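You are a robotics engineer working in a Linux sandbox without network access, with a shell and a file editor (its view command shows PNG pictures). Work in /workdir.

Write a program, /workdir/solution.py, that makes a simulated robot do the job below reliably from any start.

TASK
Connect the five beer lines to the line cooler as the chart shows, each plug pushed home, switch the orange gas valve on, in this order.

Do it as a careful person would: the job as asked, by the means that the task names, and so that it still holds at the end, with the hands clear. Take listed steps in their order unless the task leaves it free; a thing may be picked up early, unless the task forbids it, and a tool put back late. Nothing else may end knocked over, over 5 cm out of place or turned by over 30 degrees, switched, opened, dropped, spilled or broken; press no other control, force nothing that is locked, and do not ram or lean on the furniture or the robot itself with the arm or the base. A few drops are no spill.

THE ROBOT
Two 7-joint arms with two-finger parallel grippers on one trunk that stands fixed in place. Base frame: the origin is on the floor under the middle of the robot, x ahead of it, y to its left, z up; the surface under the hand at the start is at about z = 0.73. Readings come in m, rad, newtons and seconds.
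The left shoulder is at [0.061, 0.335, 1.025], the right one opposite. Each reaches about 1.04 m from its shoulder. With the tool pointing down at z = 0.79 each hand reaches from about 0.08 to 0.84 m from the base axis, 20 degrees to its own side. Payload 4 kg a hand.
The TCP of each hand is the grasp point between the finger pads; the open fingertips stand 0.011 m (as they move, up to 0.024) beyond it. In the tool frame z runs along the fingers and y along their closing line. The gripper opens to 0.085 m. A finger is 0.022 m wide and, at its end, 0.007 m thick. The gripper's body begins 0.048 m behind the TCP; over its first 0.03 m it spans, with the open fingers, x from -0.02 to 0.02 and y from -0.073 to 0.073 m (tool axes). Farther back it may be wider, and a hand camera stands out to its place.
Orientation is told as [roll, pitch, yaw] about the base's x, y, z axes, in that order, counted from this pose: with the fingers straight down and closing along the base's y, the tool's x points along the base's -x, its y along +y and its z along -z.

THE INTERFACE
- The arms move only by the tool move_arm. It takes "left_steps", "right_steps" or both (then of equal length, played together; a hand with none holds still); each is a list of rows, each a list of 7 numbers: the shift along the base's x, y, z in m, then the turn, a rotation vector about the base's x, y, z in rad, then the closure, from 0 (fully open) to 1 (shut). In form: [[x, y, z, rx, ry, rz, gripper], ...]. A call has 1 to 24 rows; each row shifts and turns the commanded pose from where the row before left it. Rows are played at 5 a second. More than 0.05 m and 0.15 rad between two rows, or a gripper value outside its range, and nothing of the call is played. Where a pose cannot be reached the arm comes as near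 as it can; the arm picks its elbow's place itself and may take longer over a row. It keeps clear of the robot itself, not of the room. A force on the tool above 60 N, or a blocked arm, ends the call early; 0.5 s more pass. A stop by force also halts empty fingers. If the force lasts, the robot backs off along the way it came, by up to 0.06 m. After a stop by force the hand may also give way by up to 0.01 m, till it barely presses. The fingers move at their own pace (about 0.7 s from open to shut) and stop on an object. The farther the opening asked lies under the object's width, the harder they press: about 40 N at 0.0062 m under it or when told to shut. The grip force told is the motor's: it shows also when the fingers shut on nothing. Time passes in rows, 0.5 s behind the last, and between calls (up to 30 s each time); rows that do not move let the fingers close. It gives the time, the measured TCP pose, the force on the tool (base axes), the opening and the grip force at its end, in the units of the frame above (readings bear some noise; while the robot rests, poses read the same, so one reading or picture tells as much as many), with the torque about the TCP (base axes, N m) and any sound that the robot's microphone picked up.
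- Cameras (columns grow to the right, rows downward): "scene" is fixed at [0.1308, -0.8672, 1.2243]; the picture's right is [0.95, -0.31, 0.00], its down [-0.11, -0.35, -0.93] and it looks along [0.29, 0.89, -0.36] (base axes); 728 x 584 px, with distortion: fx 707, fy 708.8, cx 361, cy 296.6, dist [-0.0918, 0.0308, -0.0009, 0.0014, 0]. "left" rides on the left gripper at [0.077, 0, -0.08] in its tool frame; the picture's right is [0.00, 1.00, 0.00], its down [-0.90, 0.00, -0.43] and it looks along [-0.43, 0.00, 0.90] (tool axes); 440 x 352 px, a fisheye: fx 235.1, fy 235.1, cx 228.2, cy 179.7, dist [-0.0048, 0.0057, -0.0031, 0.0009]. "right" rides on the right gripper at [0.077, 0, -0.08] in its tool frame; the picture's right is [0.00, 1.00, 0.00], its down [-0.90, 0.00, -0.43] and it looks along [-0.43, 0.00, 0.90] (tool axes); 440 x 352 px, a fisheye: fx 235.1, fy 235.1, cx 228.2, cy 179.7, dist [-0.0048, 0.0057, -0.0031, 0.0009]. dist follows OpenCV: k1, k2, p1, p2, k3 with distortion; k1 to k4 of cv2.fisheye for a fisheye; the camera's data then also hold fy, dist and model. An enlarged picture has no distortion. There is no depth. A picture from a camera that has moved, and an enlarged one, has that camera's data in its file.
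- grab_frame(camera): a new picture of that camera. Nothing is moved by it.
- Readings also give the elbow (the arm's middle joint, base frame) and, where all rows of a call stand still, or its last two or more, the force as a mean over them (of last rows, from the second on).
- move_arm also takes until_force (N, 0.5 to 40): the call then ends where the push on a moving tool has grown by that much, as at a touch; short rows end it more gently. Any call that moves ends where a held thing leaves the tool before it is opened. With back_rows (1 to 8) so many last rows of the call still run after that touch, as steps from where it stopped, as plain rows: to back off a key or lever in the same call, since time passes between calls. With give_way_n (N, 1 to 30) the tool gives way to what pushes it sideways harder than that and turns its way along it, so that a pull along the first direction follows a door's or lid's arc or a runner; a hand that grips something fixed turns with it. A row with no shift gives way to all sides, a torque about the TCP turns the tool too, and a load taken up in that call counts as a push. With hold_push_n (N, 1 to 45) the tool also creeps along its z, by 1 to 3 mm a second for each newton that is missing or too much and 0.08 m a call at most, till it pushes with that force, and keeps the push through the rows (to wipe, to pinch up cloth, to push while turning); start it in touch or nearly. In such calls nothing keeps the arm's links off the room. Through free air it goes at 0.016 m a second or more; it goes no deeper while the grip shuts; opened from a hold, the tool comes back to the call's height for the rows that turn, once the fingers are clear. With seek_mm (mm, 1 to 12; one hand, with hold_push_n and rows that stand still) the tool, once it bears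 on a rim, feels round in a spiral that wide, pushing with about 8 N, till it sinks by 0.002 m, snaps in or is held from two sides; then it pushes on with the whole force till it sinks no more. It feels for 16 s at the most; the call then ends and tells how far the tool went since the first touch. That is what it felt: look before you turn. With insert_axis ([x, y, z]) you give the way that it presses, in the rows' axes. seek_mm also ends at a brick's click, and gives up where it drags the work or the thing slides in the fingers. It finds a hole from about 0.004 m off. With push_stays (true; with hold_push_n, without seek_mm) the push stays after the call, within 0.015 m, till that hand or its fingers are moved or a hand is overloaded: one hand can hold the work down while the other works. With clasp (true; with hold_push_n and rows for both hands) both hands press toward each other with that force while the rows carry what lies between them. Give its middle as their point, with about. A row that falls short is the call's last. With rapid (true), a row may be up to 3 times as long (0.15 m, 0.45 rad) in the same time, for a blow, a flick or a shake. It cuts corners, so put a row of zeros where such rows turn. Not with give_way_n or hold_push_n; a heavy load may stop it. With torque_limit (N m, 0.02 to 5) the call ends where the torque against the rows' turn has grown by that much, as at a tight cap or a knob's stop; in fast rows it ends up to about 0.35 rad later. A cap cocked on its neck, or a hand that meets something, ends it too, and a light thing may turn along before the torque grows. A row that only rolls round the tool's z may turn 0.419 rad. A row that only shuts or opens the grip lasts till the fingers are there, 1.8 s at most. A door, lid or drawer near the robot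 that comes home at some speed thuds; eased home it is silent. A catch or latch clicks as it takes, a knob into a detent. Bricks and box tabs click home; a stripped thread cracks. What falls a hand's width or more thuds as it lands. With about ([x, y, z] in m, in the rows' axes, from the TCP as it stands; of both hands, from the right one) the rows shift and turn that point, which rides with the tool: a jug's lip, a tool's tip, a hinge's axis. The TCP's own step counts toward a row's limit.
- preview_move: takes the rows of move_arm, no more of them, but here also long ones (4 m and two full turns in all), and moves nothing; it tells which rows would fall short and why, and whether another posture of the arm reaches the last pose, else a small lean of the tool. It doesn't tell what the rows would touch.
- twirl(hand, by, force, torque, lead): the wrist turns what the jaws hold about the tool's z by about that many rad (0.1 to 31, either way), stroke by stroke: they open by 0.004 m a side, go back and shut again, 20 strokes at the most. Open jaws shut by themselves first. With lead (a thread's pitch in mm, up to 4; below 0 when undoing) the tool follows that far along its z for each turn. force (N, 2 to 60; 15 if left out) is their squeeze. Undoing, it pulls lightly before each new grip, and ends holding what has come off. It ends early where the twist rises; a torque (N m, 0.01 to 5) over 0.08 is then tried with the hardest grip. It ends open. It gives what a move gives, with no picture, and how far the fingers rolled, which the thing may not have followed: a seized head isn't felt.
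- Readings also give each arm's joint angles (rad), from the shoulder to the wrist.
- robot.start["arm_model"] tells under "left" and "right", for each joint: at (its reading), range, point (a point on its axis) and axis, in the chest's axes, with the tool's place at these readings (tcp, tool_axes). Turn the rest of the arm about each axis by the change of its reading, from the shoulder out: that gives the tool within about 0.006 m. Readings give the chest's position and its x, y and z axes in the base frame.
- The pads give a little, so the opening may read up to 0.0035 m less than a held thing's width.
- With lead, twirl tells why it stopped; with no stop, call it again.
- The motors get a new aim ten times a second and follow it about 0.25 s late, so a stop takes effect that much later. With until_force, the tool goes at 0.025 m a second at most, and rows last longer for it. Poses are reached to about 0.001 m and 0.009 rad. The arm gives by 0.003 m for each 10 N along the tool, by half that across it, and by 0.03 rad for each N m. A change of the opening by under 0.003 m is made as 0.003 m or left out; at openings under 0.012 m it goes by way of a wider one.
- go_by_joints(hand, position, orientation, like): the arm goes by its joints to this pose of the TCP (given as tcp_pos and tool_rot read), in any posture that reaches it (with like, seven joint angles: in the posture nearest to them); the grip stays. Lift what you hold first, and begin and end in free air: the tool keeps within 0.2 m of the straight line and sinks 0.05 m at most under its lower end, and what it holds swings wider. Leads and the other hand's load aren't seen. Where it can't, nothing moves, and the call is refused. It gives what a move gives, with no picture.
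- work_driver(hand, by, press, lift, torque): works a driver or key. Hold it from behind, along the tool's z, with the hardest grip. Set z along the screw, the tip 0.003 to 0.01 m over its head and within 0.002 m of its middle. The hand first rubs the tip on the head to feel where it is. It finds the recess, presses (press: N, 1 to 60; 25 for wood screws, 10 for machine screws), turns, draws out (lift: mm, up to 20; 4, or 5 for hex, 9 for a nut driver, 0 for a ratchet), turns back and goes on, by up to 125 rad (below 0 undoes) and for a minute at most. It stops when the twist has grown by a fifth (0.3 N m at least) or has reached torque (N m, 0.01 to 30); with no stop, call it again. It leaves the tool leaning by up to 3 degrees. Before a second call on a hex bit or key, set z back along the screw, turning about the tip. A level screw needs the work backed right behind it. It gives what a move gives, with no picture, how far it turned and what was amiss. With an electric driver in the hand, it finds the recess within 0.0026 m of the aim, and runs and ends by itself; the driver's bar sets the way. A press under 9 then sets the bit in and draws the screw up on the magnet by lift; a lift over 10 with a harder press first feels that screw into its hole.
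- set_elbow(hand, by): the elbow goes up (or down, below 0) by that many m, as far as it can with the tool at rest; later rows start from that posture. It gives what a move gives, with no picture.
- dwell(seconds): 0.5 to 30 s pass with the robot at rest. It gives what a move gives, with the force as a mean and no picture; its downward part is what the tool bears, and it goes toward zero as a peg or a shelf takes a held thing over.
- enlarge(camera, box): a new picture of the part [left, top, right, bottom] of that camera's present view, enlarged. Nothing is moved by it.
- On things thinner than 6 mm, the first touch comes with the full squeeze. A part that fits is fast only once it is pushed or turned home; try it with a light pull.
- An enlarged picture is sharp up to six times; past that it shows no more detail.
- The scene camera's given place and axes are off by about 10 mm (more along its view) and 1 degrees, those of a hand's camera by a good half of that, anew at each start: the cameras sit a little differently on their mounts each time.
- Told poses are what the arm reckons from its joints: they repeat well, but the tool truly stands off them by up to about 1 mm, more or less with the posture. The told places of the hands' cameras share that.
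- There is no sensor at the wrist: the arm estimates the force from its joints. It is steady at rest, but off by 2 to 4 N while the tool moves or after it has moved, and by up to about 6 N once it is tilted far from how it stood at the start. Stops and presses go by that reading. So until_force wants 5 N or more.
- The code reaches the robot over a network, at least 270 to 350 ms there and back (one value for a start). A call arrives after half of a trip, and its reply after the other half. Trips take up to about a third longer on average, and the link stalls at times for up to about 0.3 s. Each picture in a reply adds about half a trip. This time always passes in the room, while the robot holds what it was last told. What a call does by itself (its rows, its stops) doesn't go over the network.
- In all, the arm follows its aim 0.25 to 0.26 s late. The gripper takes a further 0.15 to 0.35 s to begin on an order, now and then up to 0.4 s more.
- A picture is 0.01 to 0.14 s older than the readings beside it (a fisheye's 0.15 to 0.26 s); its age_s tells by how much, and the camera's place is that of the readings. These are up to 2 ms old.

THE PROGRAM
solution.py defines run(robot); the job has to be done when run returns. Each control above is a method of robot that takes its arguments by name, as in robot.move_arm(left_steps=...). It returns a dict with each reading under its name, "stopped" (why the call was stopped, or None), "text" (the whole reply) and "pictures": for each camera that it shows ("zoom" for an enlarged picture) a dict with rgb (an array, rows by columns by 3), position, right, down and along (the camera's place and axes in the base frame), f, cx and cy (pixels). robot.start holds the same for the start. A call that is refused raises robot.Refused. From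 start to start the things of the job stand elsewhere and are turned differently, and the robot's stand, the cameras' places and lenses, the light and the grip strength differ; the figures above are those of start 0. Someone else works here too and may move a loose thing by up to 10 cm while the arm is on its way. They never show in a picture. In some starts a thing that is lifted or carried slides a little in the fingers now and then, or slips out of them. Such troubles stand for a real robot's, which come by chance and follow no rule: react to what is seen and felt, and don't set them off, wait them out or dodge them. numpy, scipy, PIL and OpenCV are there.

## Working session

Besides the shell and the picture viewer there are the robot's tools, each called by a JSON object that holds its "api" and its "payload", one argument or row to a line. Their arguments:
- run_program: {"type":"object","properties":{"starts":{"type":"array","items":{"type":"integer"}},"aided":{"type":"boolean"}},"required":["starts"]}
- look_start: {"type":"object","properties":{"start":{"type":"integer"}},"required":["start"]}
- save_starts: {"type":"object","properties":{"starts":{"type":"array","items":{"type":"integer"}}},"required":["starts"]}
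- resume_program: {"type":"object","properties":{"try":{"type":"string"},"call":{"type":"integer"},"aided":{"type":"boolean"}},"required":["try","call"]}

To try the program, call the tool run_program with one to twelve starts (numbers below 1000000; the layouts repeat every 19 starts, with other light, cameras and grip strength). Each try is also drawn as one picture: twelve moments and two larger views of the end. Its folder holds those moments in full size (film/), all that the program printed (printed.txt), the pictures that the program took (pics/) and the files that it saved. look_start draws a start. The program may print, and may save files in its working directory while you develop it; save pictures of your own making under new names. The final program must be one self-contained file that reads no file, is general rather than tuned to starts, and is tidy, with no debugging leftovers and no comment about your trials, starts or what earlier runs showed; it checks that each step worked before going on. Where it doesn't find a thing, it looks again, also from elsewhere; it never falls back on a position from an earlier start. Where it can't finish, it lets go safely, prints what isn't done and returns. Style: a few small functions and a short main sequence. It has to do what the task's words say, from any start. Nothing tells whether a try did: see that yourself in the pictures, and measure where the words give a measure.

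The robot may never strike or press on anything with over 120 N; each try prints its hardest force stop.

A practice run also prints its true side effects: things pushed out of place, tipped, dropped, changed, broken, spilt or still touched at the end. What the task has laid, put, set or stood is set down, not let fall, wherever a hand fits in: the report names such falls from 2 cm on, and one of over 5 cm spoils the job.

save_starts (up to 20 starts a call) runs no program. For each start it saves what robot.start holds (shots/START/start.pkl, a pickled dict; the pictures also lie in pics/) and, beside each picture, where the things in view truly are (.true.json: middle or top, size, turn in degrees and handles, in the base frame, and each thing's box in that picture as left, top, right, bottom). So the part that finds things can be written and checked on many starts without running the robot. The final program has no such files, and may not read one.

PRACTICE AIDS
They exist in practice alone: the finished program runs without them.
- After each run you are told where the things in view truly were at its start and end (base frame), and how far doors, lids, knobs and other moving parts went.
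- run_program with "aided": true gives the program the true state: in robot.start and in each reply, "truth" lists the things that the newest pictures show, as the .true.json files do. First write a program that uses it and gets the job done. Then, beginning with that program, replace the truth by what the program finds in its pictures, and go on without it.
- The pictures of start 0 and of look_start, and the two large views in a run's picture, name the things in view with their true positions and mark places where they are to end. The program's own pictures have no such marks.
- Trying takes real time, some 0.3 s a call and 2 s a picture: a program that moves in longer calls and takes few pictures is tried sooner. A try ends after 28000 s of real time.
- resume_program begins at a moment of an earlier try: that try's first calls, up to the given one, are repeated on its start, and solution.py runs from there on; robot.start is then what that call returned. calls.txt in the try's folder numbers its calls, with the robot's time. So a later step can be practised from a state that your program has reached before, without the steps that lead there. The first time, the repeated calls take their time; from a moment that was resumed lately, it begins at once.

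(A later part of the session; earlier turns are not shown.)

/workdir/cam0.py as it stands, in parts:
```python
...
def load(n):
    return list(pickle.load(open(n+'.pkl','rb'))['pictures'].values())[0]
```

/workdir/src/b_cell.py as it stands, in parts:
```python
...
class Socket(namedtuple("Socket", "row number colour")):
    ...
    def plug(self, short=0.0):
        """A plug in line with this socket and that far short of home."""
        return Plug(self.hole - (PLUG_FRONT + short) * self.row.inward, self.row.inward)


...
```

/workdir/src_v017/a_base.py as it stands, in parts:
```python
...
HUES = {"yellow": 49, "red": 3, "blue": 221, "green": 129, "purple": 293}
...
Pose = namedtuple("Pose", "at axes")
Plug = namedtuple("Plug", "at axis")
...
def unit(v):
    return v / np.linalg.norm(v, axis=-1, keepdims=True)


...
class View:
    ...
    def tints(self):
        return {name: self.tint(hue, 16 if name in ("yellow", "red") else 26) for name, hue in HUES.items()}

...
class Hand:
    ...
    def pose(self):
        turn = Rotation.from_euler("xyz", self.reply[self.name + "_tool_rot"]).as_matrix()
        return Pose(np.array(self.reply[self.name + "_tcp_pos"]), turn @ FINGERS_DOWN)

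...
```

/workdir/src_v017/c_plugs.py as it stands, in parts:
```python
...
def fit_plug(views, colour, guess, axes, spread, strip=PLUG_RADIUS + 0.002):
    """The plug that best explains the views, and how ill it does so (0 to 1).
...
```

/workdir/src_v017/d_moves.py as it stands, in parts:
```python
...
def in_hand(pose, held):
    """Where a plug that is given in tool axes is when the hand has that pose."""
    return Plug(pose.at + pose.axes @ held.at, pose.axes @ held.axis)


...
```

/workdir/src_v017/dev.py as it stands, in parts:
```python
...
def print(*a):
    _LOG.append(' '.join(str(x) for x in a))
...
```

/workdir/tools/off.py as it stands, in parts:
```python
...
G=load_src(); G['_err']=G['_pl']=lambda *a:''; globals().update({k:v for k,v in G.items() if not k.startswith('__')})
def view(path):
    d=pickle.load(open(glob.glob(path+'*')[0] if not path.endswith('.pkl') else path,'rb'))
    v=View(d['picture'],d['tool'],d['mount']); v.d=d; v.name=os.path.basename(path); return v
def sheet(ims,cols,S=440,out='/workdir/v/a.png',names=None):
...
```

```bash
cd /workdir; python3 tools/digest.py 017_start11 | head -24; grep -n "SLID\|take_aim" runs/017_start11/log.txt | head -24
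```

```text
=== SOCKET red 0.240
 v23/c46 0.251,-0.020 y163 ci r-3.4 w(0.07,-0.012,0,0.024,0.043) h h push-14.5 True
=== SOCKET red 0.010
 v27/c68 0.311,-0.040 y-25 ci w(0.05,0,0,0.024,0.033) hERR[-3, 2, 2] hERR[-4, 1, 2] push-10.5 True
=== SOCKET green 0.190
 v31/c87 0.415,0.094 y54 ci w(0.07,-0.012,0,0.024,0.037) h h push-11.5 True
=== SOCKET green -0.10
 v35/c108 0.443,0.068 y61 ci w(0,0,0,0.024,0.029) h h-None LAY PULL[-0.06 -0. 0. ]
 v40/c125 0.377,-0.117 y-76 ci w(0,0,0,0.024,0.0) h h-None LAY PULL[-0.06 0.00 0. ]
 v45/c142 0.379,-0.120 y-75 ci w(0,0,0,0.024,0.0) h h-None LAY PULL[-0.06 0.00 0. ]
 v50/c158 0.381,-0.120 y-73 ci w(0,0,0,0.024,0.0) h h-None LAY PULL[-0.06 0.00 0. ]
 v55/c175 0.383,-0.119 y-72 ci w(0,0,0,0.024,0.0) h h[-4, 0, 1]ERR[-3, 0, 2]-None LAY PULL[-0.06 -0.00 0. ]
 v60/c193 0.380,-0.120 y-72 ci w(0,0,0,0.024,0.0) h h[-4, 0, 1]ERR[-3, 0, 2]-None LAY PULL[-0.06 -0.00 0. ]
 v65/c210 0.382,-0.120 y-71 ci w(0,0,0,0.024,0.0) h h[-4, 0, 1]ERR[-4, 0, 2]-None LAY PULL[-0.06 -0.00 0. ]
 v70/c227 0.380,-0.120 y-72 ci w(0,0,0,0.024,0.0) h h[-4, 0, 2]ERR[-4, 1, 1]-None LAY PULL[-0.06 0.00 0. ]
 v75/c244 0.383,-0.120 y-71 ci w(0,0,0,0.024,0.0) STOP(seize) h h[-4, 0, 1]ERR[-3, 1, 2]-None LAY PULL[-0.06 -0.00 0. ]
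 v80/c260 0.379,-0.122 y-72 ci w(0,0,0,0.024,0.0) h h[-4, 0, 1]ERR[-4, 0, 2]-None LAY PULL[-0.06 0.00 0. ]
 v85/c277 0.382,-0.120 y-71 ci w(0,0,0,0.024,0.0) h h[-5, 1, 2]ERR[-5, 1, 3]-None LAY PULL[-0.06 -0. 0. ]
 v90/c295 0.379,-0.121 y-72 ci w(0,0,0,0.024,0.0) h h[-3, 0, 1]ERR[-4, 1, 2]-None LAY PULL[-0.06 -0.00 0. ]
 v95/c312 0.383,-0.120 y-71 ci w(0,0,0,0.024,0.0) h h[-4, 1, 1]ERR[-4, 1, 2]-None LAY PULL[-0.06 0.00 0. ]
 v100/c329 0.382,-0.120 y-71 ci w(0,0,0,0.024,0.0) h h[-4, 0, 1]ERR[-4, 1, 2]-None LAY PULL[-0.06 -0.00 0. ]
 v105/c346 0.384,-0.120 y-70 ci w(0,0,0,0.024,0.0) h h[-4, 1, 1]ERR[-4, 1, 2]-None LAY PULL[-0.06 0.00 0. ]
 v110/c362 0.385,-0.120 y-69 ci w(0,0,0,0.024,0.0) h h[-4, 0, 1]ERR[-4, 1, 2]-None LAY PULL[-0.06 -0.00 0. ]
FAILED the green line could not be connected
69:SLID [-0.3  0.3 -0.2] err [ 0.1 -0.7  0.2] tilt 86 misfit [0.018, 0.019, 0.024]
73:  PIC v026_take_aim call 57
74:SLID [-0.6  0.1 -0.5] err [0.5 0.2 0.5] tilt 89 misfit [0.019, 0.018, 0.025]
106:SLID [0.2 0.5 0.1] err [-3.   2.4  1.9] tilt 92 misfit [0.032, 0.029, 0.04]
110:  PIC v030_take_aim call 77
111:SLID [0.4 0.4 0.6] err [-3.5  0.9  1.6] tilt 93 misfit [0.109, 0.105, 0.114]
143:SLID [-0.4  0.6 -0.1] err [-0.2  0.8 -0.3] tilt 90 misfit [0.123, 0.124, 0.125]
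147:  PIC v034_take_aim call 97
148:SLID [-0.3  0.4 -0.2] err [0.8 0.9 0.4] tilt 90 misfit [0.07, 0.068, 0.075]
180:SLID [-0.7  0.3 -0.2] err [-0.2  0.1  0.6] tilt 90 misfit [0.227, 0.239, 0.227]
184:  PIC v038_take_aim call 117
185:SLID [-1.   0.5 -0.3] err [-0.   0.2  0.3] tilt 91 misfit [0.225, 0.226, 0.224]
212:SLID [-0.5  0.3 -0.1] err [-0.1  1.4  1.2] tilt 90 misfit [0.133, 0.135, 0.137]
215:  PIC v043_take_aim call 134
216:SLID [-0.3  0.4 -0. ] err [-0.9  0.9  0.8] tilt 91 misfit [0.241, 0.264, 0.264]
243:SLID [-0.1  0.5 -0. ] err [0.3 0.1 0.8] tilt 90 misfit [0.174, 0.171, 0.174]
246:  PIC v048_take_aim call 150
247:SLID [-0.5  0.4 -0.5] err [-0.2  0.1 -0.3] tilt 91 misfit [0.25, 0.248, 0.254]
274:SLID [-0.   0.4 -0. ] err [ 0.9  0.8 -0.1] tilt 90 misfit [0.164, 0.163, 0.169]
277:  PIC v053_take_aim call 166
278:SLID [0.2 0.6 0.3] err [-0.4  1.   0.8] tilt 91 misfit [0.225, 0.252, 0.256]
305:SLID [-0.4  0.3 -0.1] err [0.6 0.7 0.9] tilt 90 misfit [0.164, 0.166, 0.168]
308:  PIC v058_take_aim call 184
309:SLID [-3.6  0.3  1.4] err [-3.   0.5  2.1] tilt 91 misfit [0.248, 0.256, 0.162]
```

```bash
cd /workdir; cat > /tmp/t1.py <<'E'
import sys; sys.path.insert(0,'/workdir/tools')
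from off import *
ims=[]
for n,c in ((34,'green'),(37,'green'),(38,'green'),(58,'green')):
    v=view(f'/workdir/runs/017_start11/v{n:03d}_')
    ims+=[v.rgb[::-1,::-1],3*v.rgb[::-1,::-1],255*v.tints[c][::-1,::-1]]
    h,w=v.rgb.shape[:2]
    print(v.name,[v.rgb[y,w//2].round().astype(int).tolist() for y in range(h//8,h,h//12)])
sheet(ims,6,300)
E
python3 /tmp/t1.py
```

```text
v034_ [[47, 124, 60], [50, 124, 61], [96, 99, 94], [32, 68, 35], [44, 69, 47], [122, 123, 124], [20, 22, 21], [156, 160, 164], [174, 179, 182], [19, 19, 21], [15, 15, 18]]
v037_ [[19, 18, 16], [3, 4, 1], [77, 78, 72], [48, 48, 46], [82, 25, 21], [35, 61, 37], [98, 57, 103], [86, 88, 92], [69, 71, 71], [99, 97, 99], [105, 104, 105]]
v038_ [[39, 38, 37], [30, 31, 28], [49, 57, 52], [19, 51, 26], [42, 55, 42], [48, 62, 46], [20, 20, 22], [89, 90, 89], [11, 63, 24], [16, 70, 29], [156, 157, 159]]
v058_ [[36, 35, 34], [35, 34, 33], [44, 46, 47], [17, 44, 22], [36, 44, 36], [86, 84, 82], [20, 22, 23], [100, 100, 101], [16, 66, 26], [30, 70, 37], [161, 163, 164]]
```

View /workdir/v/a.png

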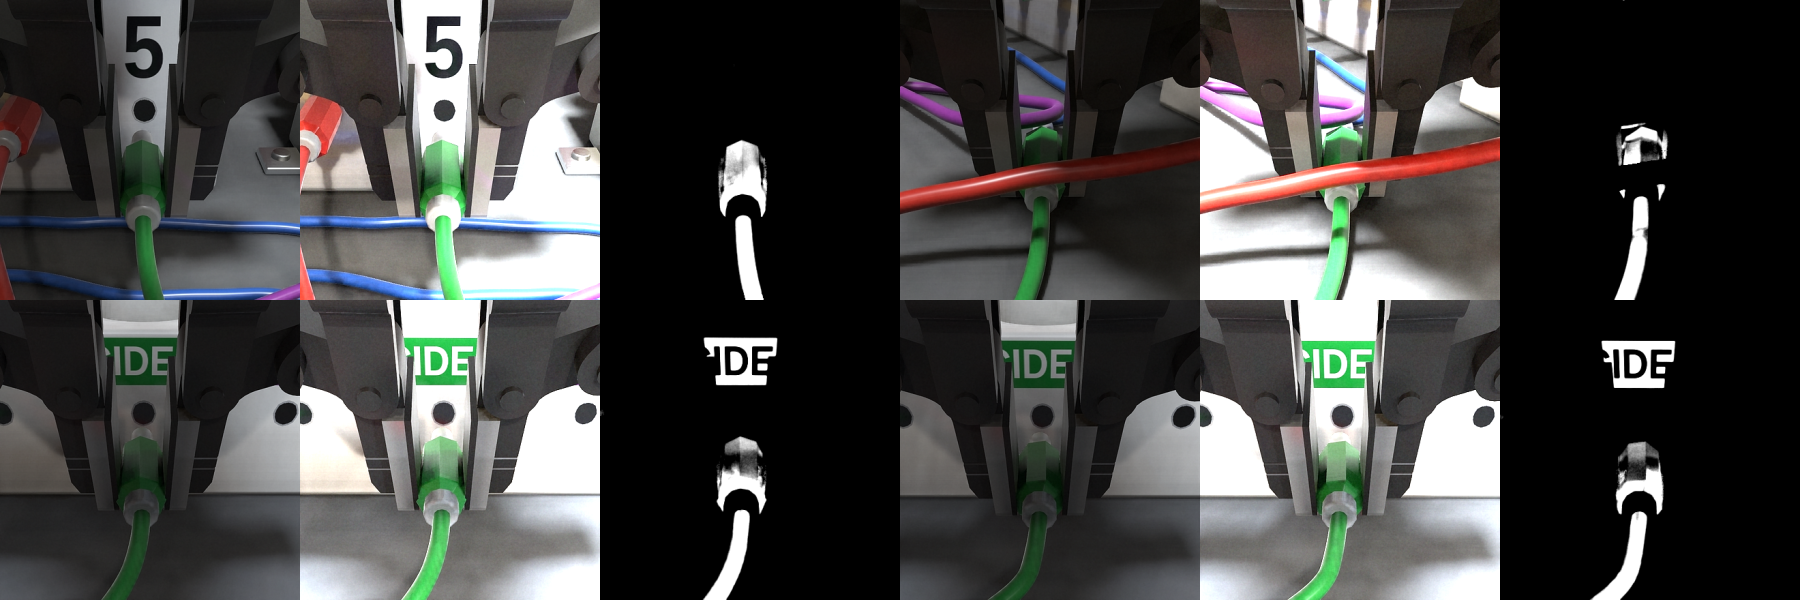

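```bash
cd /workdir; cat tools/held.py; nproc; ls runs/01[247]*/v*_take_aim.pkl | wc -l; ls runs/01[247]*/v*_pick_up.pkl | wc -l;  sed -n 176,190p runs/017_start11/log.txt | cut -c1-200; python3 - <<'E'
import pickle
d=pickle.load(open('/workdir/runs/017_start11/v038_take_aim.pkl','rb'))
for t in d['truth']: print(t)
print(d['picture']['rgb'].shape, d['picture'].keys())
E
```

```text
import sys,time; sys.path.insert(0,'/workdir/tools')
from off import *
import off,re
off.G['print']=lambda *a:None
E_=[]
for r in sys.argv[1:]:
    for f in sorted(glob.glob(f'/workdir/runs/{r}/v*plug_in.pkl')):
        v=view(f); pose=Pose(*v.d['pose'])
        t=min([x for x in v.d['truth'] if x['name'].endswith(' plug')],key=lambda x:np.linalg.norm(pose.at+.02*pose.axes[:,2]-x['centre']))
        col=t['name'].split()[0]; ax=np.array([1.,0,0])@pose.axes*(1,0,1); held=Plug(np.array([0.002*np.sign(ax[0]),0,0.0212]),unit(ax))
        t0=time.time(); h=measure_held(pose,v,col,held)
        if h is None: print(r,v.name,'none'); continue
        p=in_hand(pose,h); g=in_hand(pose,held); e=1000*(p.at+.005*p.axis-t['centre']); E_.append(e)
        print(r,v.name,col,'guess err',np.round(1000*(g.at+.005*g.axis-t['centre']),1),'fit err',np.round(e,1),'rise',round(np.degrees(np.arcsin(p.axis[2])),1),'tilt',t['tilt'],round(time.time()-t0,1))
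print(np.mean(E_,0),np.std(E_,0))
2
56
61
   m112 249.2 seize l n16 [0.4387 0.0602 0.7568] [ 1.06 -0.    0.37] e [-0.1  0.7  0. ] F [-2.5  0.6  0.4] 0.0243 sw 0.31   
   m113 251.2 seize l n3 [0.4385 0.0602 0.7571] [ 1.06 -0.    0.37] e [-0.3  0.7  0.3] F [-2.6  0.6  1.4] 0.0153 sw 0.31   
  seize -> True
  PIC v037_pick_up call 114
SLID [-0.7  0.3 -0.2] err [-0.2  0.1  0.6] tilt 90 misfit [0.227, 0.239, 0.227]
  measure_held -> [-0.0008  0.0003  0.0213] lean 0.375 d [ 0.7  0.3 -0.1] -0.012 err [-0.2  0.1  0.6] tilt 90
   m115 254.0 pick_up l n2 [0.4243 0.0339 0.76  ] [ 1.06 -0.    0.37] e [-0.4 -0.3  0.2] F [-1.7  0.5  0.8] 0.0147 sw 0.32   
   m116 266.4 carry l n19 [ 0.4615 -0.1092  0.7898] [ 0.   -0.    0.39] e [0.1 0.8 0.2] F [-1.5  1.1  1.1] 0.0147 sw 0.45 [ 0.7  0.9 -0.6  1.6  1.1  0.9  1.3]  
  PIC v038_take_aim call 117
SLID [-1.   0.5 -0.3] err [-0.   0.2  0.3] tilt 91 misfit [0.225, 0.226, 0.224]
  measure_held -> None
   m118 269.2 lay_down l n1 [ 0.4285 -0.1097  0.7903] [ 0.   -0.    0.39] e [ 0.2 -0.4  0.5] F [-0.2  1.3  1.1] 0.0147 sw 0.45   
  PIC v039_lay_down call 119
PULL [ 0.438  -0.1098  0.7377] [ 0.   -0.    0.39] [-0.06 -0.    0.  ]
   m120 273.2 pull l n3 [ 0.3689 -0.1095  0.7945] [ 0.   -0.    0.39] e [0.4 0.2 0.2] F [-1.4  2.1 -0.3] 0.0147 sw 0.43   
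{'name': 'yellow line', 'centre': [0.409, 0.361, 0.733], 'corners': [[0.372, 0.49, 0.737], [0.412, 0.241, 0.732], [0.444, 0.246, 0.732], [0.407, 0.493, 0.737]], 'top_z': 0.737}
{'name': 'yellow plug', 'centre': [0.369, 0.514, 0.737], 'size': [0.015, 0.015, 0.052], 'yaw': -176.0, 'tilt': 90, 'foot_top_z': [0.73, 0.745]}
{'name': 'yellow plug', 'centre': [0.404, 0.517, 0.737], 'size': [0.015, 0.015, 0.052], 'yaw': 10.0, 'tilt': 90, 'foot_top_z': [0.73, 0.745]}
{'name': 'red line', 'centre': [0.377, 0.096, 0.75], 'corners': [[0.284, 0.103, 0.739], [0.318, 0.019, 0.738], [0.493, 0.01, 0.77], [0.493, 0.24, 0.77]], 'top_z': 0.77}
{'name': 'red plug', 'centre': [0.517, 0.24, 0.77], 'size': [0.015, 0.015, 0.052], 'yaw': -56.0, 'tilt': 90, 'foot_top_z': [0.762, 0.778]}
{'name': 'red plug', 'centre': [0.517, 0.01, 0.77], 'size': [0.015, 0.015, 0.052], 'yaw': 91.0, 'tilt': 90, 'foot_top_z': [0.76, 0.78]}
{'name': 'blue line', 'centre': [0.479, 0.233, 0.733], 'corners': [[0.457, 0.117, 0.732], [0.49, 0.114, 0.732], [0.497, 0.362, 0.737], [0.463, 0.37, 0.737]], 'top_z': 0.737}
{'name': 'blue plug', 'centre': [0.461, 0.394, 0.737], 'size': [0.015, 0.015, 0.052], 'yaw': 180.0, 'tilt': 90, 'foot_top_z': [0.73, 0.745]}
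{'name': 'blue plug', 'centre': [0.497, 0.386, 0.737], 'size': [0.015, 0.015, 0.052], 'yaw': 6.0, 'tilt': 90, 'foot_top_z': [0.73, 0.745]}
{'name': 'green line', 'centre': [0.365, 0.058, 0.748], 'corners': [[0.271, 0.055, 0.732], [0.451, -0.109, 0.77], [0.493, 0.19, 0.77], [0.278, 0.092, 0.733]], 'top_z': 0.77}
{'name': 'green plug', 'centre': [0.517, 0.19, 0.77], 'size': [0.015, 0.015, 0.052], 'yaw': -85.0, 'tilt': 90, 'foot_top_z': [0.762, 0.778]}
{'name': 'green plug', 'centre': [0.475, -0.109, 0.77], 'size': [0.015, 0.015, 0.052], 'yaw': -75.0, 'tilt': 91, 'foot_top_z': [0.762, 0.779]}
{'name': 'purple line', 'centre': [0.412, 0.198, 0.736], 'corners': [[0.333, 0.303, 0.737], [0.437, 0.082, 0.733], [0.465, 0.095, 0.737], [0.403, 0.333, 0.738]], 'top_z': 0.741}
{'name': 'purple plug', 'centre': [0.319, 0.322, 0.738], 'size': [0.015, 0.015, 0.052], 'yaw': -127.0, 'tilt': 91, 'foot_top_z': [0.729, 0.746]}
{'name': 'purple plug', 'centre': [0.402, 0.357, 0.738], 'size': [0.015, 0.015, 0.052], 'yaw': -171.0, 'tilt': 91, 'foot_top_z': [0.729, 0.746]}
{'name': 'orange gas valve', 'centre': [0.422, -0.261, 0.784], 'handles': [[0.422, -0.247, 0.784]], 'moves': 'turns', 'axis': [0.0, 0.0, 1.0], 'pivot': [0.422, -0.285, 0.776], 'now': 0.0, 'shut_open': [0.0, 90.0]}
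(440, 440, 3) dict_keys(['position', 'right', 'down', 'along', 'f', 'cx', 'cy', 'age_s', 'rgb'])
```

```bash
cd /workdir; cat > tools/held.py <<'E'
import sys,time; sys.path.insert(0,'/workdir/tools')
from off import *
import off,re
off.G['print']=lambda *a:None
def tint(self,hue,spread,lo,span):
    red, green, blue = np.moveaxis(cv2.GaussianBlur(self.rgb, (0, 0), 0.5), -1, 0)
    a, b = red - (green + blue) / 2, (green - blue) * 0.866
    o = np.abs((np.degrees(np.arctan2(b, a)) - hue + 180) % 360 - 180)
    chroma = np.hypot(a, b) * np.clip((spread + 4 - o) / 8, 0, 1)
    strength = chroma / (np.maximum(np.maximum(red, green), blue) + 15)
    share = chroma / (cv2.dilate(chroma, np.ones((7, 7))) + 1)
    return np.clip(np.minimum((strength - lo) / span, (share - 0.25) / 0.35), 0, 1).astype(np.float32)
VAR=[(0.14,0.16),(0.09,0.1),(0.06,0.08)]
def one(f):
    v=view(f); pose=Pose(*v.d['pose'])
    ts=[x for x in v.d['truth'] if x['name'].endswith(' plug')]
    t=min(ts,key=lambda x:np.linalg.norm(pose.at+.02*pose.axes[:,2]-x['centre']))
    col=t['name'].split()[0]
    ax=pose.axes[:,0]*(1,1,0); ax=unit(ax)@pose.axes*(1,0,1); ax=ax*np.sign(ax[2])
    held=Plug(np.array([0.0015*np.sign(ax[0]),0,0.0214]),unit(ax)); plug=in_hand(pose,held)
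    axes = np.column_stack([plug.axis, pose.axes[:, 1], np.cross(plug.axis, pose.axes[:, 1])])
    out=[]
    for lo,span in VAR:
        v.tints[col]=tint(v,HUES[col],16 if col in ('yellow','red') else 26,lo,span)
        fits = [fit_plug([v], col, Plug(plug.at + slip * plug.axis, plug.axis), axes,(0.003, 0.001, 0.0014, 0, 0.05, 0), 0.005) for slip in (0, 0.008, -0.008)]
        seen, misfit = min(fits, key=lambda fit: fit[1] + 2 * np.linalg.norm(fit[0].at - plug.at))
        out.append([*1000*(seen.at+.005*seen.axis-t['centre'])@axes,misfit,np.degrees(np.arcsin(seen.axis[2]))])
    return f,col,1000*(plug.at+.005*plug.axis-t['centre'])@axes,np.array(out)
if __name__=='__main__':
    from multiprocessing import Pool
    fs=[f for r in sys.argv[1:] for f in sorted(glob.glob(f'/workdir/runs/{r}/v*_take_aim.pkl')+glob.glob(f'/workdir/runs/{r}/v*_pick_up.pkl'))]
    R=Pool(2).map(one,fs)
    for f,col,g,o in R: print(f[18:-4],col[:3],'g',np.round(g).astype(int),' | '.join(f'{a[0]:+.1f} {a[1]:+.1f} {a[2]:+.1f} m{a[3]:.2f} r{a[4]:+.0f}' for a in o))
    A=np.array([r[3] for r in R]); print(np.median(np.abs(A),0)); print(np.percentile(np.abs(A),90,0))
E
OMP_NUM_THREADS=1 python3 tools/held.py 017_start11 017_start18 017_start2 017_start7
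```

```text
start11/v025_pick_up red g [0 0 0] +1.1 +0.7 -0.6 m0.02 r-3 | +1.1 +0.7 -0.6 m0.02 r-3 | +1.1 +0.7 -0.6 m0.02 r-3
start11/v026_take_aim red g [1 0 0] +1.5 +0.2 -0.1 m0.02 r-0 | +1.5 +0.2 -0.0 m0.02 r-0 | +1.5 +0.2 -0.1 m0.02 r-0
start11/v029_pick_up red g [-5  0  0] -2.4 +1.0 +1.3 m0.03 r+1 | -2.3 +1.0 +1.3 m0.03 r+1 | -2.2 +1.0 +1.2 m0.04 r+1
start11/v030_take_aim red g [-5  0 -1] -2.2 +0.9 +1.0 m0.11 r+2 | -2.0 +0.9 +1.0 m0.04 r+2 | -2.0 +0.9 +1.0 m0.03 r+2
start11/v033_pick_up gre g [-1  0 -1] +0.4 +0.6 -0.3 m0.12 r-0 | +0.6 +0.6 -0.4 m0.04 r-0 | +0.6 +0.6 -0.4 m0.03 r-0
start11/v034_take_aim gre g [0 1 0] +0.7 +0.9 +0.4 m0.07 r-0 | +0.8 +0.9 +0.5 m0.02 r-0 | +0.8 +0.9 +0.5 m0.02 r-0
start11/v037_pick_up gre g [1 0 1] +0.2 +0.2 +0.5 m0.23 r-0 | +0.3 +0.2 +0.5 m0.14 r-0 | +0.3 +0.2 +0.5 m0.10 r-0
start11/v038_take_aim gre g [1 0 1] -0.0 +0.2 +0.3 m0.22 r-0 | +0.4 +0.2 +0.4 m0.06 r+1 | +0.4 +0.2 +0.5 m0.03 r+1
start11/v042_pick_up gre g [-2  0  1] -1.3 +0.2 +1.2 m0.13 r-1 | -1.3 +0.2 +1.2 m0.12 r-1 | -1.3 +0.2 +1.1 m0.12 r-1
start11/v043_take_aim gre g [-2  0  0] -1.3 +0.9 +0.7 m0.22 r+0 | -1.3 +0.9 +0.8 m0.09 r+0 | -1.2 +0.9 +0.8 m0.04 r+0
start11/v047_pick_up gre g [0 0 1] -0.2 +0.3 +0.9 m0.17 r-0 | -0.2 +0.3 +0.9 m0.16 r-0 | -0.2 +0.3 +0.9 m0.16 r-0
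start11/v048_take_aim gre g [0 0 0] -0.6 +0.1 -0.2 m0.25 r-2 | +0.1 +0.1 +0.2 m0.08 r+0 | +0.1 +0.1 +0.3 m0.03 r+0
start11/v052_pick_up gre g [-1  1  0] -0.8 +1.1 +0.1 m0.16 r-0 | -0.8 +1.2 +0.1 m0.14 r-0 | -0.8 +1.2 +0.1 m0.14 r-0
start11/v053_take_aim gre g [-1  0  1] -0.9 +1.0 +0.9 m0.22 r+0 | -0.9 +1.0 +0.9 m0.08 r+0 | -0.8 +1.0 +0.9 m0.03 r+0
start11/v057_pick_up gre g [-1  1  1] -0.4 +0.8 +0.9 m0.16 r-0 | -0.4 +0.9 +0.9 m0.14 r-0 | -0.4 +0.9 +0.9 m0.14 r-0
start11/v058_take_aim gre g [0 0 0] -0.7 +0.5 -0.6 m0.24 r-4 | +0.4 +0.5 +0.7 m0.08 r+0 | +0.4 +0.5 +0.7 m0.04 r+0
start11/v062_pick_up gre g [-1  0 -1] +0.2 +0.8 -0.2 m0.17 r-0 | +0.3 +0.8 -0.3 m0.16 r-0 | +0.3 +0.8 -0.3 m0.16 r-0
start11/v063_take_aim gre g [0 0 0] +0.1 +0.3 +0.4 m0.23 r+0 | +0.2 +0.3 +0.3 m0.06 r+0 | +0.2 +0.3 +0.3 m0.03 r+0
start11/v067_pick_up gre g [-2  0  0] -0.7 +0.5 +0.8 m0.16 r-0 | -0.7 +0.5 +0.8 m0.15 r-0 | -0.7 +0.5 +0.8 m0.15 r-0
start11/v068_take_aim gre g [-1  0  0] -3.7 +0.2 +1.2 m0.18 r-1 | -0.3 +0.3 -0.0 m0.08 r+0 | -0.3 +0.3 +0.0 m0.03 r+0
start11/v072_pick_up gre g [-3  1  0] -1.8 +1.1 +0.3 m0.16 r-1 | -1.7 +1.1 +0.2 m0.14 r-1 | -1.6 +1.1 +0.2 m0.14 r-1
start11/v073_take_aim gre g [-2  1  0] -1.4 +1.1 -0.8 m0.24 r-3 | -0.8 +1.1 +0.2 m0.08 r+0 | -0.8 +1.0 +0.3 m0.04 r+0
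start11/v077_pick_up gre g [-1  1 -1] +0.3 +1.1 -0.3 m0.16 r-0 | +0.3 +1.1 -0.3 m0.14 r-0 | +0.3 +1.1 -0.3 m0.14 r-0
start11/v078_take_aim gre g [0 1 0] +0.4 +0.9 -0.1 m0.24 r+0 | +0.5 +0.9 -0.1 m0.08 r+0 | +0.6 +0.9 -0.1 m0.03 r+0
start11/v082_pick_up gre g [-1  0  0] -0.7 +0.4 -0.2 m0.18 r-0 | -0.6 +0.4 -0.2 m0.16 r-0 | -0.6 +0.4 -0.2 m0.16 r-0
start11/v083_take_aim gre g [-1  0  0] -4.1 +0.2 +1.6 m0.22 r-2 | -0.3 +0.2 +0.3 m0.07 r+0 | -0.3 +0.2 +0.3 m0.03 r+0
start11/v087_pick_up gre g [-1  0  0] -0.3 +0.6 -0.1 m0.16 r-0 | -0.4 +0.6 -0.1 m0.14 r-0 | -0.4 +0.6 -0.1 m0.13 r-0
start11/v088_take_aim gre g [-1  0  1] -1.8 +0.8 -0.5 m0.25 r-4 | -0.8 +0.9 +1.0 m0.09 r+0 | -0.5 +0.8 +0.9 m0.04 r+0
start11/v092_pick_up gre g [-1  1  0] -0.1 +1.0 -0.3 m0.18 r-0 | +0.1 +1.0 -0.3 m0.17 r-0 | -0.1 +1.0 -0.3 m0.16 r-0
start11/v093_take_aim gre g [-1  0  0] -0.2 +0.7 +0.5 m0.25 r+0 | -0.2 +0.7 +0.5 m0.07 r+0 | -0.1 +0.7 +0.5 m0.03 r+0
start11/v097_pick_up gre g [0 1 0] +0.7 +1.1 +0.5 m0.16 r-0 | +0.7 +1.1 +0.5 m0.14 r-0 | +0.7 +1.1 +0.5 m0.14 r-0
start11/v098_take_aim gre g [0 0 0] -3.4 +0.7 +1.2 m0.21 r-1 | +0.1 +0.7 -0.0 m0.06 r+0 | +0.1 +0.7 +0.0 m0.03 r+0
start11/v102_pick_up gre g [-1  1  0] -0.7 +0.9 +0.6 m0.16 r-0 | -0.7 +0.9 +0.6 m0.14 r-0 | -0.7 +0.9 +0.6 m0.14 r-0
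start11/v103_take_aim gre g [-1  1  0] -1.5 +0.9 -0.7 m0.25 r-4 | -0.3 +0.9 +0.6 m0.09 r+0 | -0.2 +0.9 +0.6 m0.04 r+0
start11/v107_pick_up gre g [-2  0  1] -0.6 +0.4 +1.0 m0.15 r-0 | -0.6 +0.4 +1.0 m0.13 r-0 | -0.6 +0.5 +1.0 m0.13 r-0
start11/v108_take_aim gre g [-2  0  0] -0.9 +0.9 +0.8 m0.24 r+0 | -1.0 +0.9 +0.7 m0.07 r-0 | -1.0 +0.9 +0.7 m0.04 r-0
start11/v112_pick_up gre g [-2  1  1] -1.4 +1.1 +1.1 m0.15 r-0 | -1.3 +1.1 +1.0 m0.12 r-0 | -1.3 +1.1 +1.0 m0.12 r-0
start11/v113_take_aim gre g [-1  0  0] -4.1 +0.8 +1.8 m0.22 r-1 | -0.5 +0.8 +0.6 m0.07 r+0 | -0.4 +0.8 +0.7 m0.04 r+0
start18/v024_pick_up red g [1 0 0] +1.0 +1.0 +0.2 m0.02 r-0 | +1.1 +1.0 +0.2 m0.02 r-0 | +1.1 +1.0 +0.2 m0.02 r-0
start18/v025_take_aim red g [ 0  0 -3] +0.9 +0.9 -1.1 m0.02 r+3 | +0.9 +0.9 -1.1 m0.02 r+3 | +1.0 +0.9 -1.2 m0.02 r+3
start18/v028_pick_up red g [-2  0  0] -1.4 +1.4 +0.4 m0.02 r-1 | -1.3 +1.4 +0.4 m0.02 r-1 | -1.4 +1.4 +0.4 m0.03 r-1
start18/v029_take_aim red g [-2  0  0] -1.7 +0.9 +0.2 m0.02 r+0 | -1.7 +0.9 +0.2 m0.02 r+0 | -1.7 +0.9 +0.2 m0.02 r+0
start18/v032_pick_up gre g [-2  0 -1] -0.9 +1.7 -0.5 m0.11 r-0 | -0.9 +1.7 -0.4 m0.08 r-0 | -0.9 +1.7 -0.4 m0.07 r-0
start18/v033_take_aim gre g [-2 -1 -1] -0.6 +0.3 -0.7 m0.07 r-0 | -0.5 +0.3 -0.6 m0.02 r-0 | -0.5 +0.3 -0.6 m0.02 r+0
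start18/v036_pick_up gre g [-2  0 -1] -1.4 +0.7 -0.4 m0.09 r-1 | -1.3 +0.7 -0.4 m0.03 r-1 | -1.3 +0.7 -0.4 m0.03 r-1
start18/v037_take_aim gre g [-2  0  0] -2.1 +1.0 +0.3 m0.06 r+0 | -1.9 +1.0 +0.3 m0.02 r+1 | -1.9 +1.0 +0.3 m0.02 r+1
start18/v040_pick_up blu g [-1  0 -1] +0.2 +1.4 -0.9 m0.09 r-1 | +0.2 +1.4 -0.9 m0.04 r-1 | +0.2 +1.4 -0.9 m0.04 r-1
start18/v041_take_aim blu g [-1  0 -1] +2.5 +1.0 -1.8 m0.05 r+1 | +2.5 +1.0 -1.7 m0.03 r+1 | +2.5 +1.0 -1.7 m0.03 r+1
start18/v057_pick_up blu g [-1  0 -1] +0.5 +0.6 -0.5 m0.03 r-2 | +0.5 +0.6 -0.5 m0.03 r-2 | +0.5 +0.6 -0.5 m0.03 r-2
start18/v058_take_aim blu g [-2  0 -4] +0.3 +0.6 -1.5 m0.02 r+3 | +0.4 +0.6 -1.5 m0.02 r+4 | +0.4 +0.6 -1.5 m0.03 r+4
start18/v061_pick_up yel g [-1  0  4] -0.2 +0.8 +0.9 m0.02 r-1 | -0.2 +0.8 +0.9 m0.02 r-1 | -0.2 +0.8 +0.9 m0.02 r-1
start18/v062_take_aim yel g [-2  0  3] -1.3 +1.0 -0.1 m0.02 r-0 | -1.3 +1.0 -0.2 m0.02 r-0 | -1.3 +1.0 -0.2 m0.03 r-0
start18/v065_pick_up yel g [ 1  1 -1] +1.1 +1.7 -0.8 m0.02 r-0 | +1.1 +1.7 -0.8 m0.02 r-0 | +1.1 +1.7 -0.8 m0.02 r-0
start18/v066_take_aim yel g [ 0 -1  2] +1.6 +0.8 -0.7 m0.03 r-0 | +1.6 +0.8 -0.7 m0.03 r-0 | +1.6 +0.8 -0.7 m0.03 r-0
start18/v071_pick_up pur g [-12   1   1] -6.0 +2.7 +3.8 m0.17 r-2 | -5.8 +2.7 +3.7 m0.16 r-2 | -5.8 +2.6 +3.7 m0.16 r-2
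start18/v075_pick_up pur g [-1  0  0] +0.2 +1.4 +0.3 m0.09 r-1 | +0.2 +1.4 +0.3 m0.07 r-0 | +0.2 +1.4 +0.3 m0.07 r-0
start18/v076_take_aim pur g [-1  0 -1] -0.9 +1.1 -0.9 m0.10 r-1 | -0.8 +1.1 -0.8 m0.02 r-0 | -0.8 +1.1 -0.7 m0.02 r-0
start18/v082_pick_up pur g [-1  0  1] -1.5 +1.1 +0.9 m0.07 r-1 | -1.4 +1.0 +0.9 m0.05 r-1 | +1.6 +1.2 -0.6 m0.05 r+0
start18/v083_take_aim pur g [ 0 -1  1] -1.6 +0.5 +0.5 m0.09 r-0 | +1.7 +0.7 -1.0 m0.02 r+1 | -1.5 +0.6 +0.6 m0.02 r+0
start2/v024_pick_up red g [0 0 0] +1.1 +0.5 +0.1 m0.02 r-0 | +1.1 +0.5 +0.1 m0.02 r-0 | +1.1 +0.5 +0.1 m0.02 r-0
start2/v025_take_aim red g [ 0  0 -2] +0.5 +0.2 -1.2 m0.02 r+2 | +0.6 +0.2 -1.3 m0.02 r+2 | +0.7 +0.2 -1.3 m0.03 r+2
start2/v028_pick_up red g [0 0 0] +0.7 -0.0 -0.0 m0.03 r-1 | +0.6 -0.1 +0.0 m0.04 r-1 | +0.7 -0.1 -0.1 m0.06 r-1
start2/v029_take_aim red g [ 0  0 -1] +0.1 +0.7 -0.0 m0.02 r+2 | +0.1 +0.7 -0.0 m0.02 r+2 | +0.1 +0.7 -0.0 m0.02 r+2
start2/v032_pick_up gre g [0 0 1] -0.2 +0.1 +0.7 m0.01 r+1 | -0.2 +0.1 +0.7 m0.01 r+1 | -0.2 +0.1 +0.7 m0.01 r+1
start2/v033_take_aim gre g [0 0 2] -0.4 -0.1 +2.4 m0.01 r+1 | -0.4 -0.1 +2.4 m0.01 r+1 | -0.4 -0.1 +2.4 m0.01 r+1
start2/v039_pick_up gre g [ 0  0 -2] +0.4 +0.6 -0.8 m0.02 r+2 | +0.5 +0.6 -0.8 m0.02 r+2 | +0.5 +0.6 -0.8 m0.02 r+2
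start2/v040_take_aim gre g [0 0 2] +0.9 -0.1 -0.3 m0.02 r+1 | +1.0 -0.1 -0.4 m0.02 r+1 | +1.0 -0.1 -0.4 m0.02 r+1
start2/v048_pick_up pur g [0 0 0] +0.8 +0.5 +0.3 m0.09 r-0 | +0.8 +0.6 +0.2 m0.08 r-0 | +0.8 +0.6 +0.2 m0.08 r-0
start2/v049_take_aim pur g [ 0  0 -1] +0.3 +0.0 -0.4 m0.02 r+1 | +0.4 -0.0 -0.5 m0.02 r+1 | +0.4 -0.0 -0.5 m0.02 r+1
start2/v052_pick_up pur g [2 0 5] -7.9 -0.1 +4.1 m0.17 r+2 | -2.2 -0.3 +1.5 m0.12 r+0 | -2.5 -0.2 +1.6 m0.12 r-0
start2/v059_pick_up pur g [0 0 1] -0.9 +0.3 +0.9 m0.04 r-1 | -0.8 +0.3 +0.8 m0.02 r-1 | -0.8 +0.3 +0.8 m0.02 r-1
start2/v060_take_aim pur g [0 0 0] -1.3 +0.1 +0.3 m0.02 r-0 | -1.2 +0.1 +0.2 m0.02 r+0 | -1.2 +0.1 +0.2 m0.02 r+0
start2/v066_pick_up blu g [-1  0  0] -0.0 +0.1 +0.3 m0.02 r-0 | -0.0 +0.1 +0.3 m0.02 r-0 | -0.1 +0.1 +0.3 m0.04 r-1
start2/v067_take_aim blu g [-1  0 -1] +0.0 -0.3 +0.1 m0.02 r+1 | -0.1 -0.3 +0.1 m0.02 r+1 | -0.2 -0.3 +0.1 m0.04 r+1
start2/v070_pick_up blu g [-1  1  0] -0.3 +0.9 +0.5 m0.09 r-0 | -0.2 +0.9 +0.5 m0.04 r-0 | -0.2 +0.9 +0.5 m0.04 r-0
start2/v071_take_aim blu g [-1  0 -1] -0.6 -0.2 -0.1 m0.02 r+1 | -0.6 -0.2 -0.2 m0.02 r+1 | -0.6 -0.2 -0.3 m0.06 r+1
start2/v077_pick_up yel g [-2  0 -1] -0.1 +0.1 -0.2 m0.02 r-1 | -0.1 +0.1 -0.2 m0.02 r-1 | -0.1 +0.1 -0.2 m0.03 r-1
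start2/v078_take_aim yel g [-1  0 -2] +0.6 +0.3 -0.8 m0.02 r+0 | +0.6 +0.3 -0.8 m0.02 r+0 | +0.6 +0.3 -0.8 m0.02 r+0
start2/v084_pick_up yel g [-1  1  0] -0.1 +1.0 +0.2 m0.03 r-0 | -0.1 +1.0 +0.2 m0.03 r-0 | -0.1 +1.0 +0.2 m0.03 r-0
start2/v085_take_aim yel g [-1  0 -1] -0.4 +0.4 -0.1 m0.02 r+0 | -0.3 +0.4 -0.1 m0.02 r+0 | -0.3 +0.4 -0.1 m0.03 r+0
start7/v024_pick_up red g [0 0 0] +0.8 -0.0 +0.2 m0.02 r+0 | +0.8 -0.0 +0.2 m0.02 r+0 | +0.8 -0.0 +0.2 m0.02 r+0
start7/v025_take_aim red g [ 0  0 -1] +0.6 +0.9 -0.3 m0.02 r+0 | +0.6 +0.9 -0.3 m0.02 r+0 | +0.6 +0.9 -0.3 m0.03 r+0
start7/v028_pick_up red g [0 0 1] -1.1 +0.8 +0.6 m0.02 r-0 | -1.1 +0.8 +0.7 m0.04 r-1 | -1.1 +0.8 +0.6 m0.06 r-1
start7/v029_take_aim red g [1 0 1] -0.2 +1.1 +0.7 m0.02 r+0 | -0.2 +1.1 +0.7 m0.02 r+0 | -0.2 +1.1 +0.7 m0.02 r+0
start7/v032_pick_up gre g [-1 -1  0] -0.4 -0.1 +0.7 m0.03 r-0 | -0.3 -0.1 +0.7 m0.03 r-0 | -0.4 -0.1 +0.7 m0.03 r-0
start7/v033_take_aim gre g [-1  0  0] -1.2 +1.0 +0.8 m0.02 r+2 | -1.1 +1.0 +0.7 m0.02 r+2 | -1.1 +1.0 +0.7 m0.02 r+2
start7/v036_pick_up gre g [-11   1   0] -9.6 +2.0 +4.0 m0.05 r-4 | -9.3 +2.0 +3.8 m0.05 r-4 | -9.3 +2.0 +3.8 m0.05 r-4
start7/v040_pick_up gre g [0 0 0] -0.2 +0.6 +0.5 m0.02 r-0 | -0.2 +0.6 +0.5 m0.02 r-0 | -0.2 +0.6 +0.5 m0.02 r-0
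start7/v041_take_aim gre g [ 0  0 -1] +0.2 +0.5 -0.1 m0.02 r-0 | +0.3 +0.5 -0.1 m0.02 r-0 | +0.3 +0.5 -0.1 m0.03 r-0
start7/v044_pick_up pur g [0 0 0] +0.2 +0.3 +0.1 m0.04 r-0 | +0.3 +0.3 +0.1 m0.03 r-0 | +0.3 +0.3 +0.1 m0.03 r-0
start7/v045_take_aim pur g [-1  1 -1] -0.1 +1.2 +0.0 m0.02 r+1 | -0.0 +1.2 -0.0 m0.02 r+1 | -0.0 +1.2 -0.0 m0.02 r+1
start7/v048_pick_up pur g [1 0 1] -0.3 +0.8 +0.6 m0.11 r-0 | -0.3 +0.8 +0.6 m0.11 r-0 | -0.3 +0.8 +0.6 m0.11 r-0
start7/v049_take_aim pur g [ 0  0 -1] +0.5 +0.9 -0.3 m0.02 r+2 | +0.6 +1.0 -0.4 m0.02 r+2 | +0.7 +0.9 -0.4 m0.02 r+2
start7/v052_pick_up yel g [0 0 1] +2.0 +0.1 -1.2 m0.03 r+1 | +2.0 +0.1 -1.2 m0.03 r+1 | +2.0 +0.1 -1.2 m0.03 r+1
start7/v053_take_aim yel g [0 0 0] -0.5 +0.2 -0.1 m0.02 r+0 | -0.5 +0.2 -0.2 m0.03 r+0 | -0.5 +0.2 -0.2 m0.04 r+0
[[0.7062 0.6832 0.5146 0.0658 0.4636]
 [0.6363 0.7224 0.4773 0.0335 0.3752]
 [0.6399 0.71   0.4823 0.0324 0.4017]]
[[2.1236 1.1276 1.2338 0.2257 2.1416]
 [1.6656 1.1322 1.1484 0.1413 1.8968]
 [1.6408 1.1453 1.1513 0.1363 1.8813]]
```

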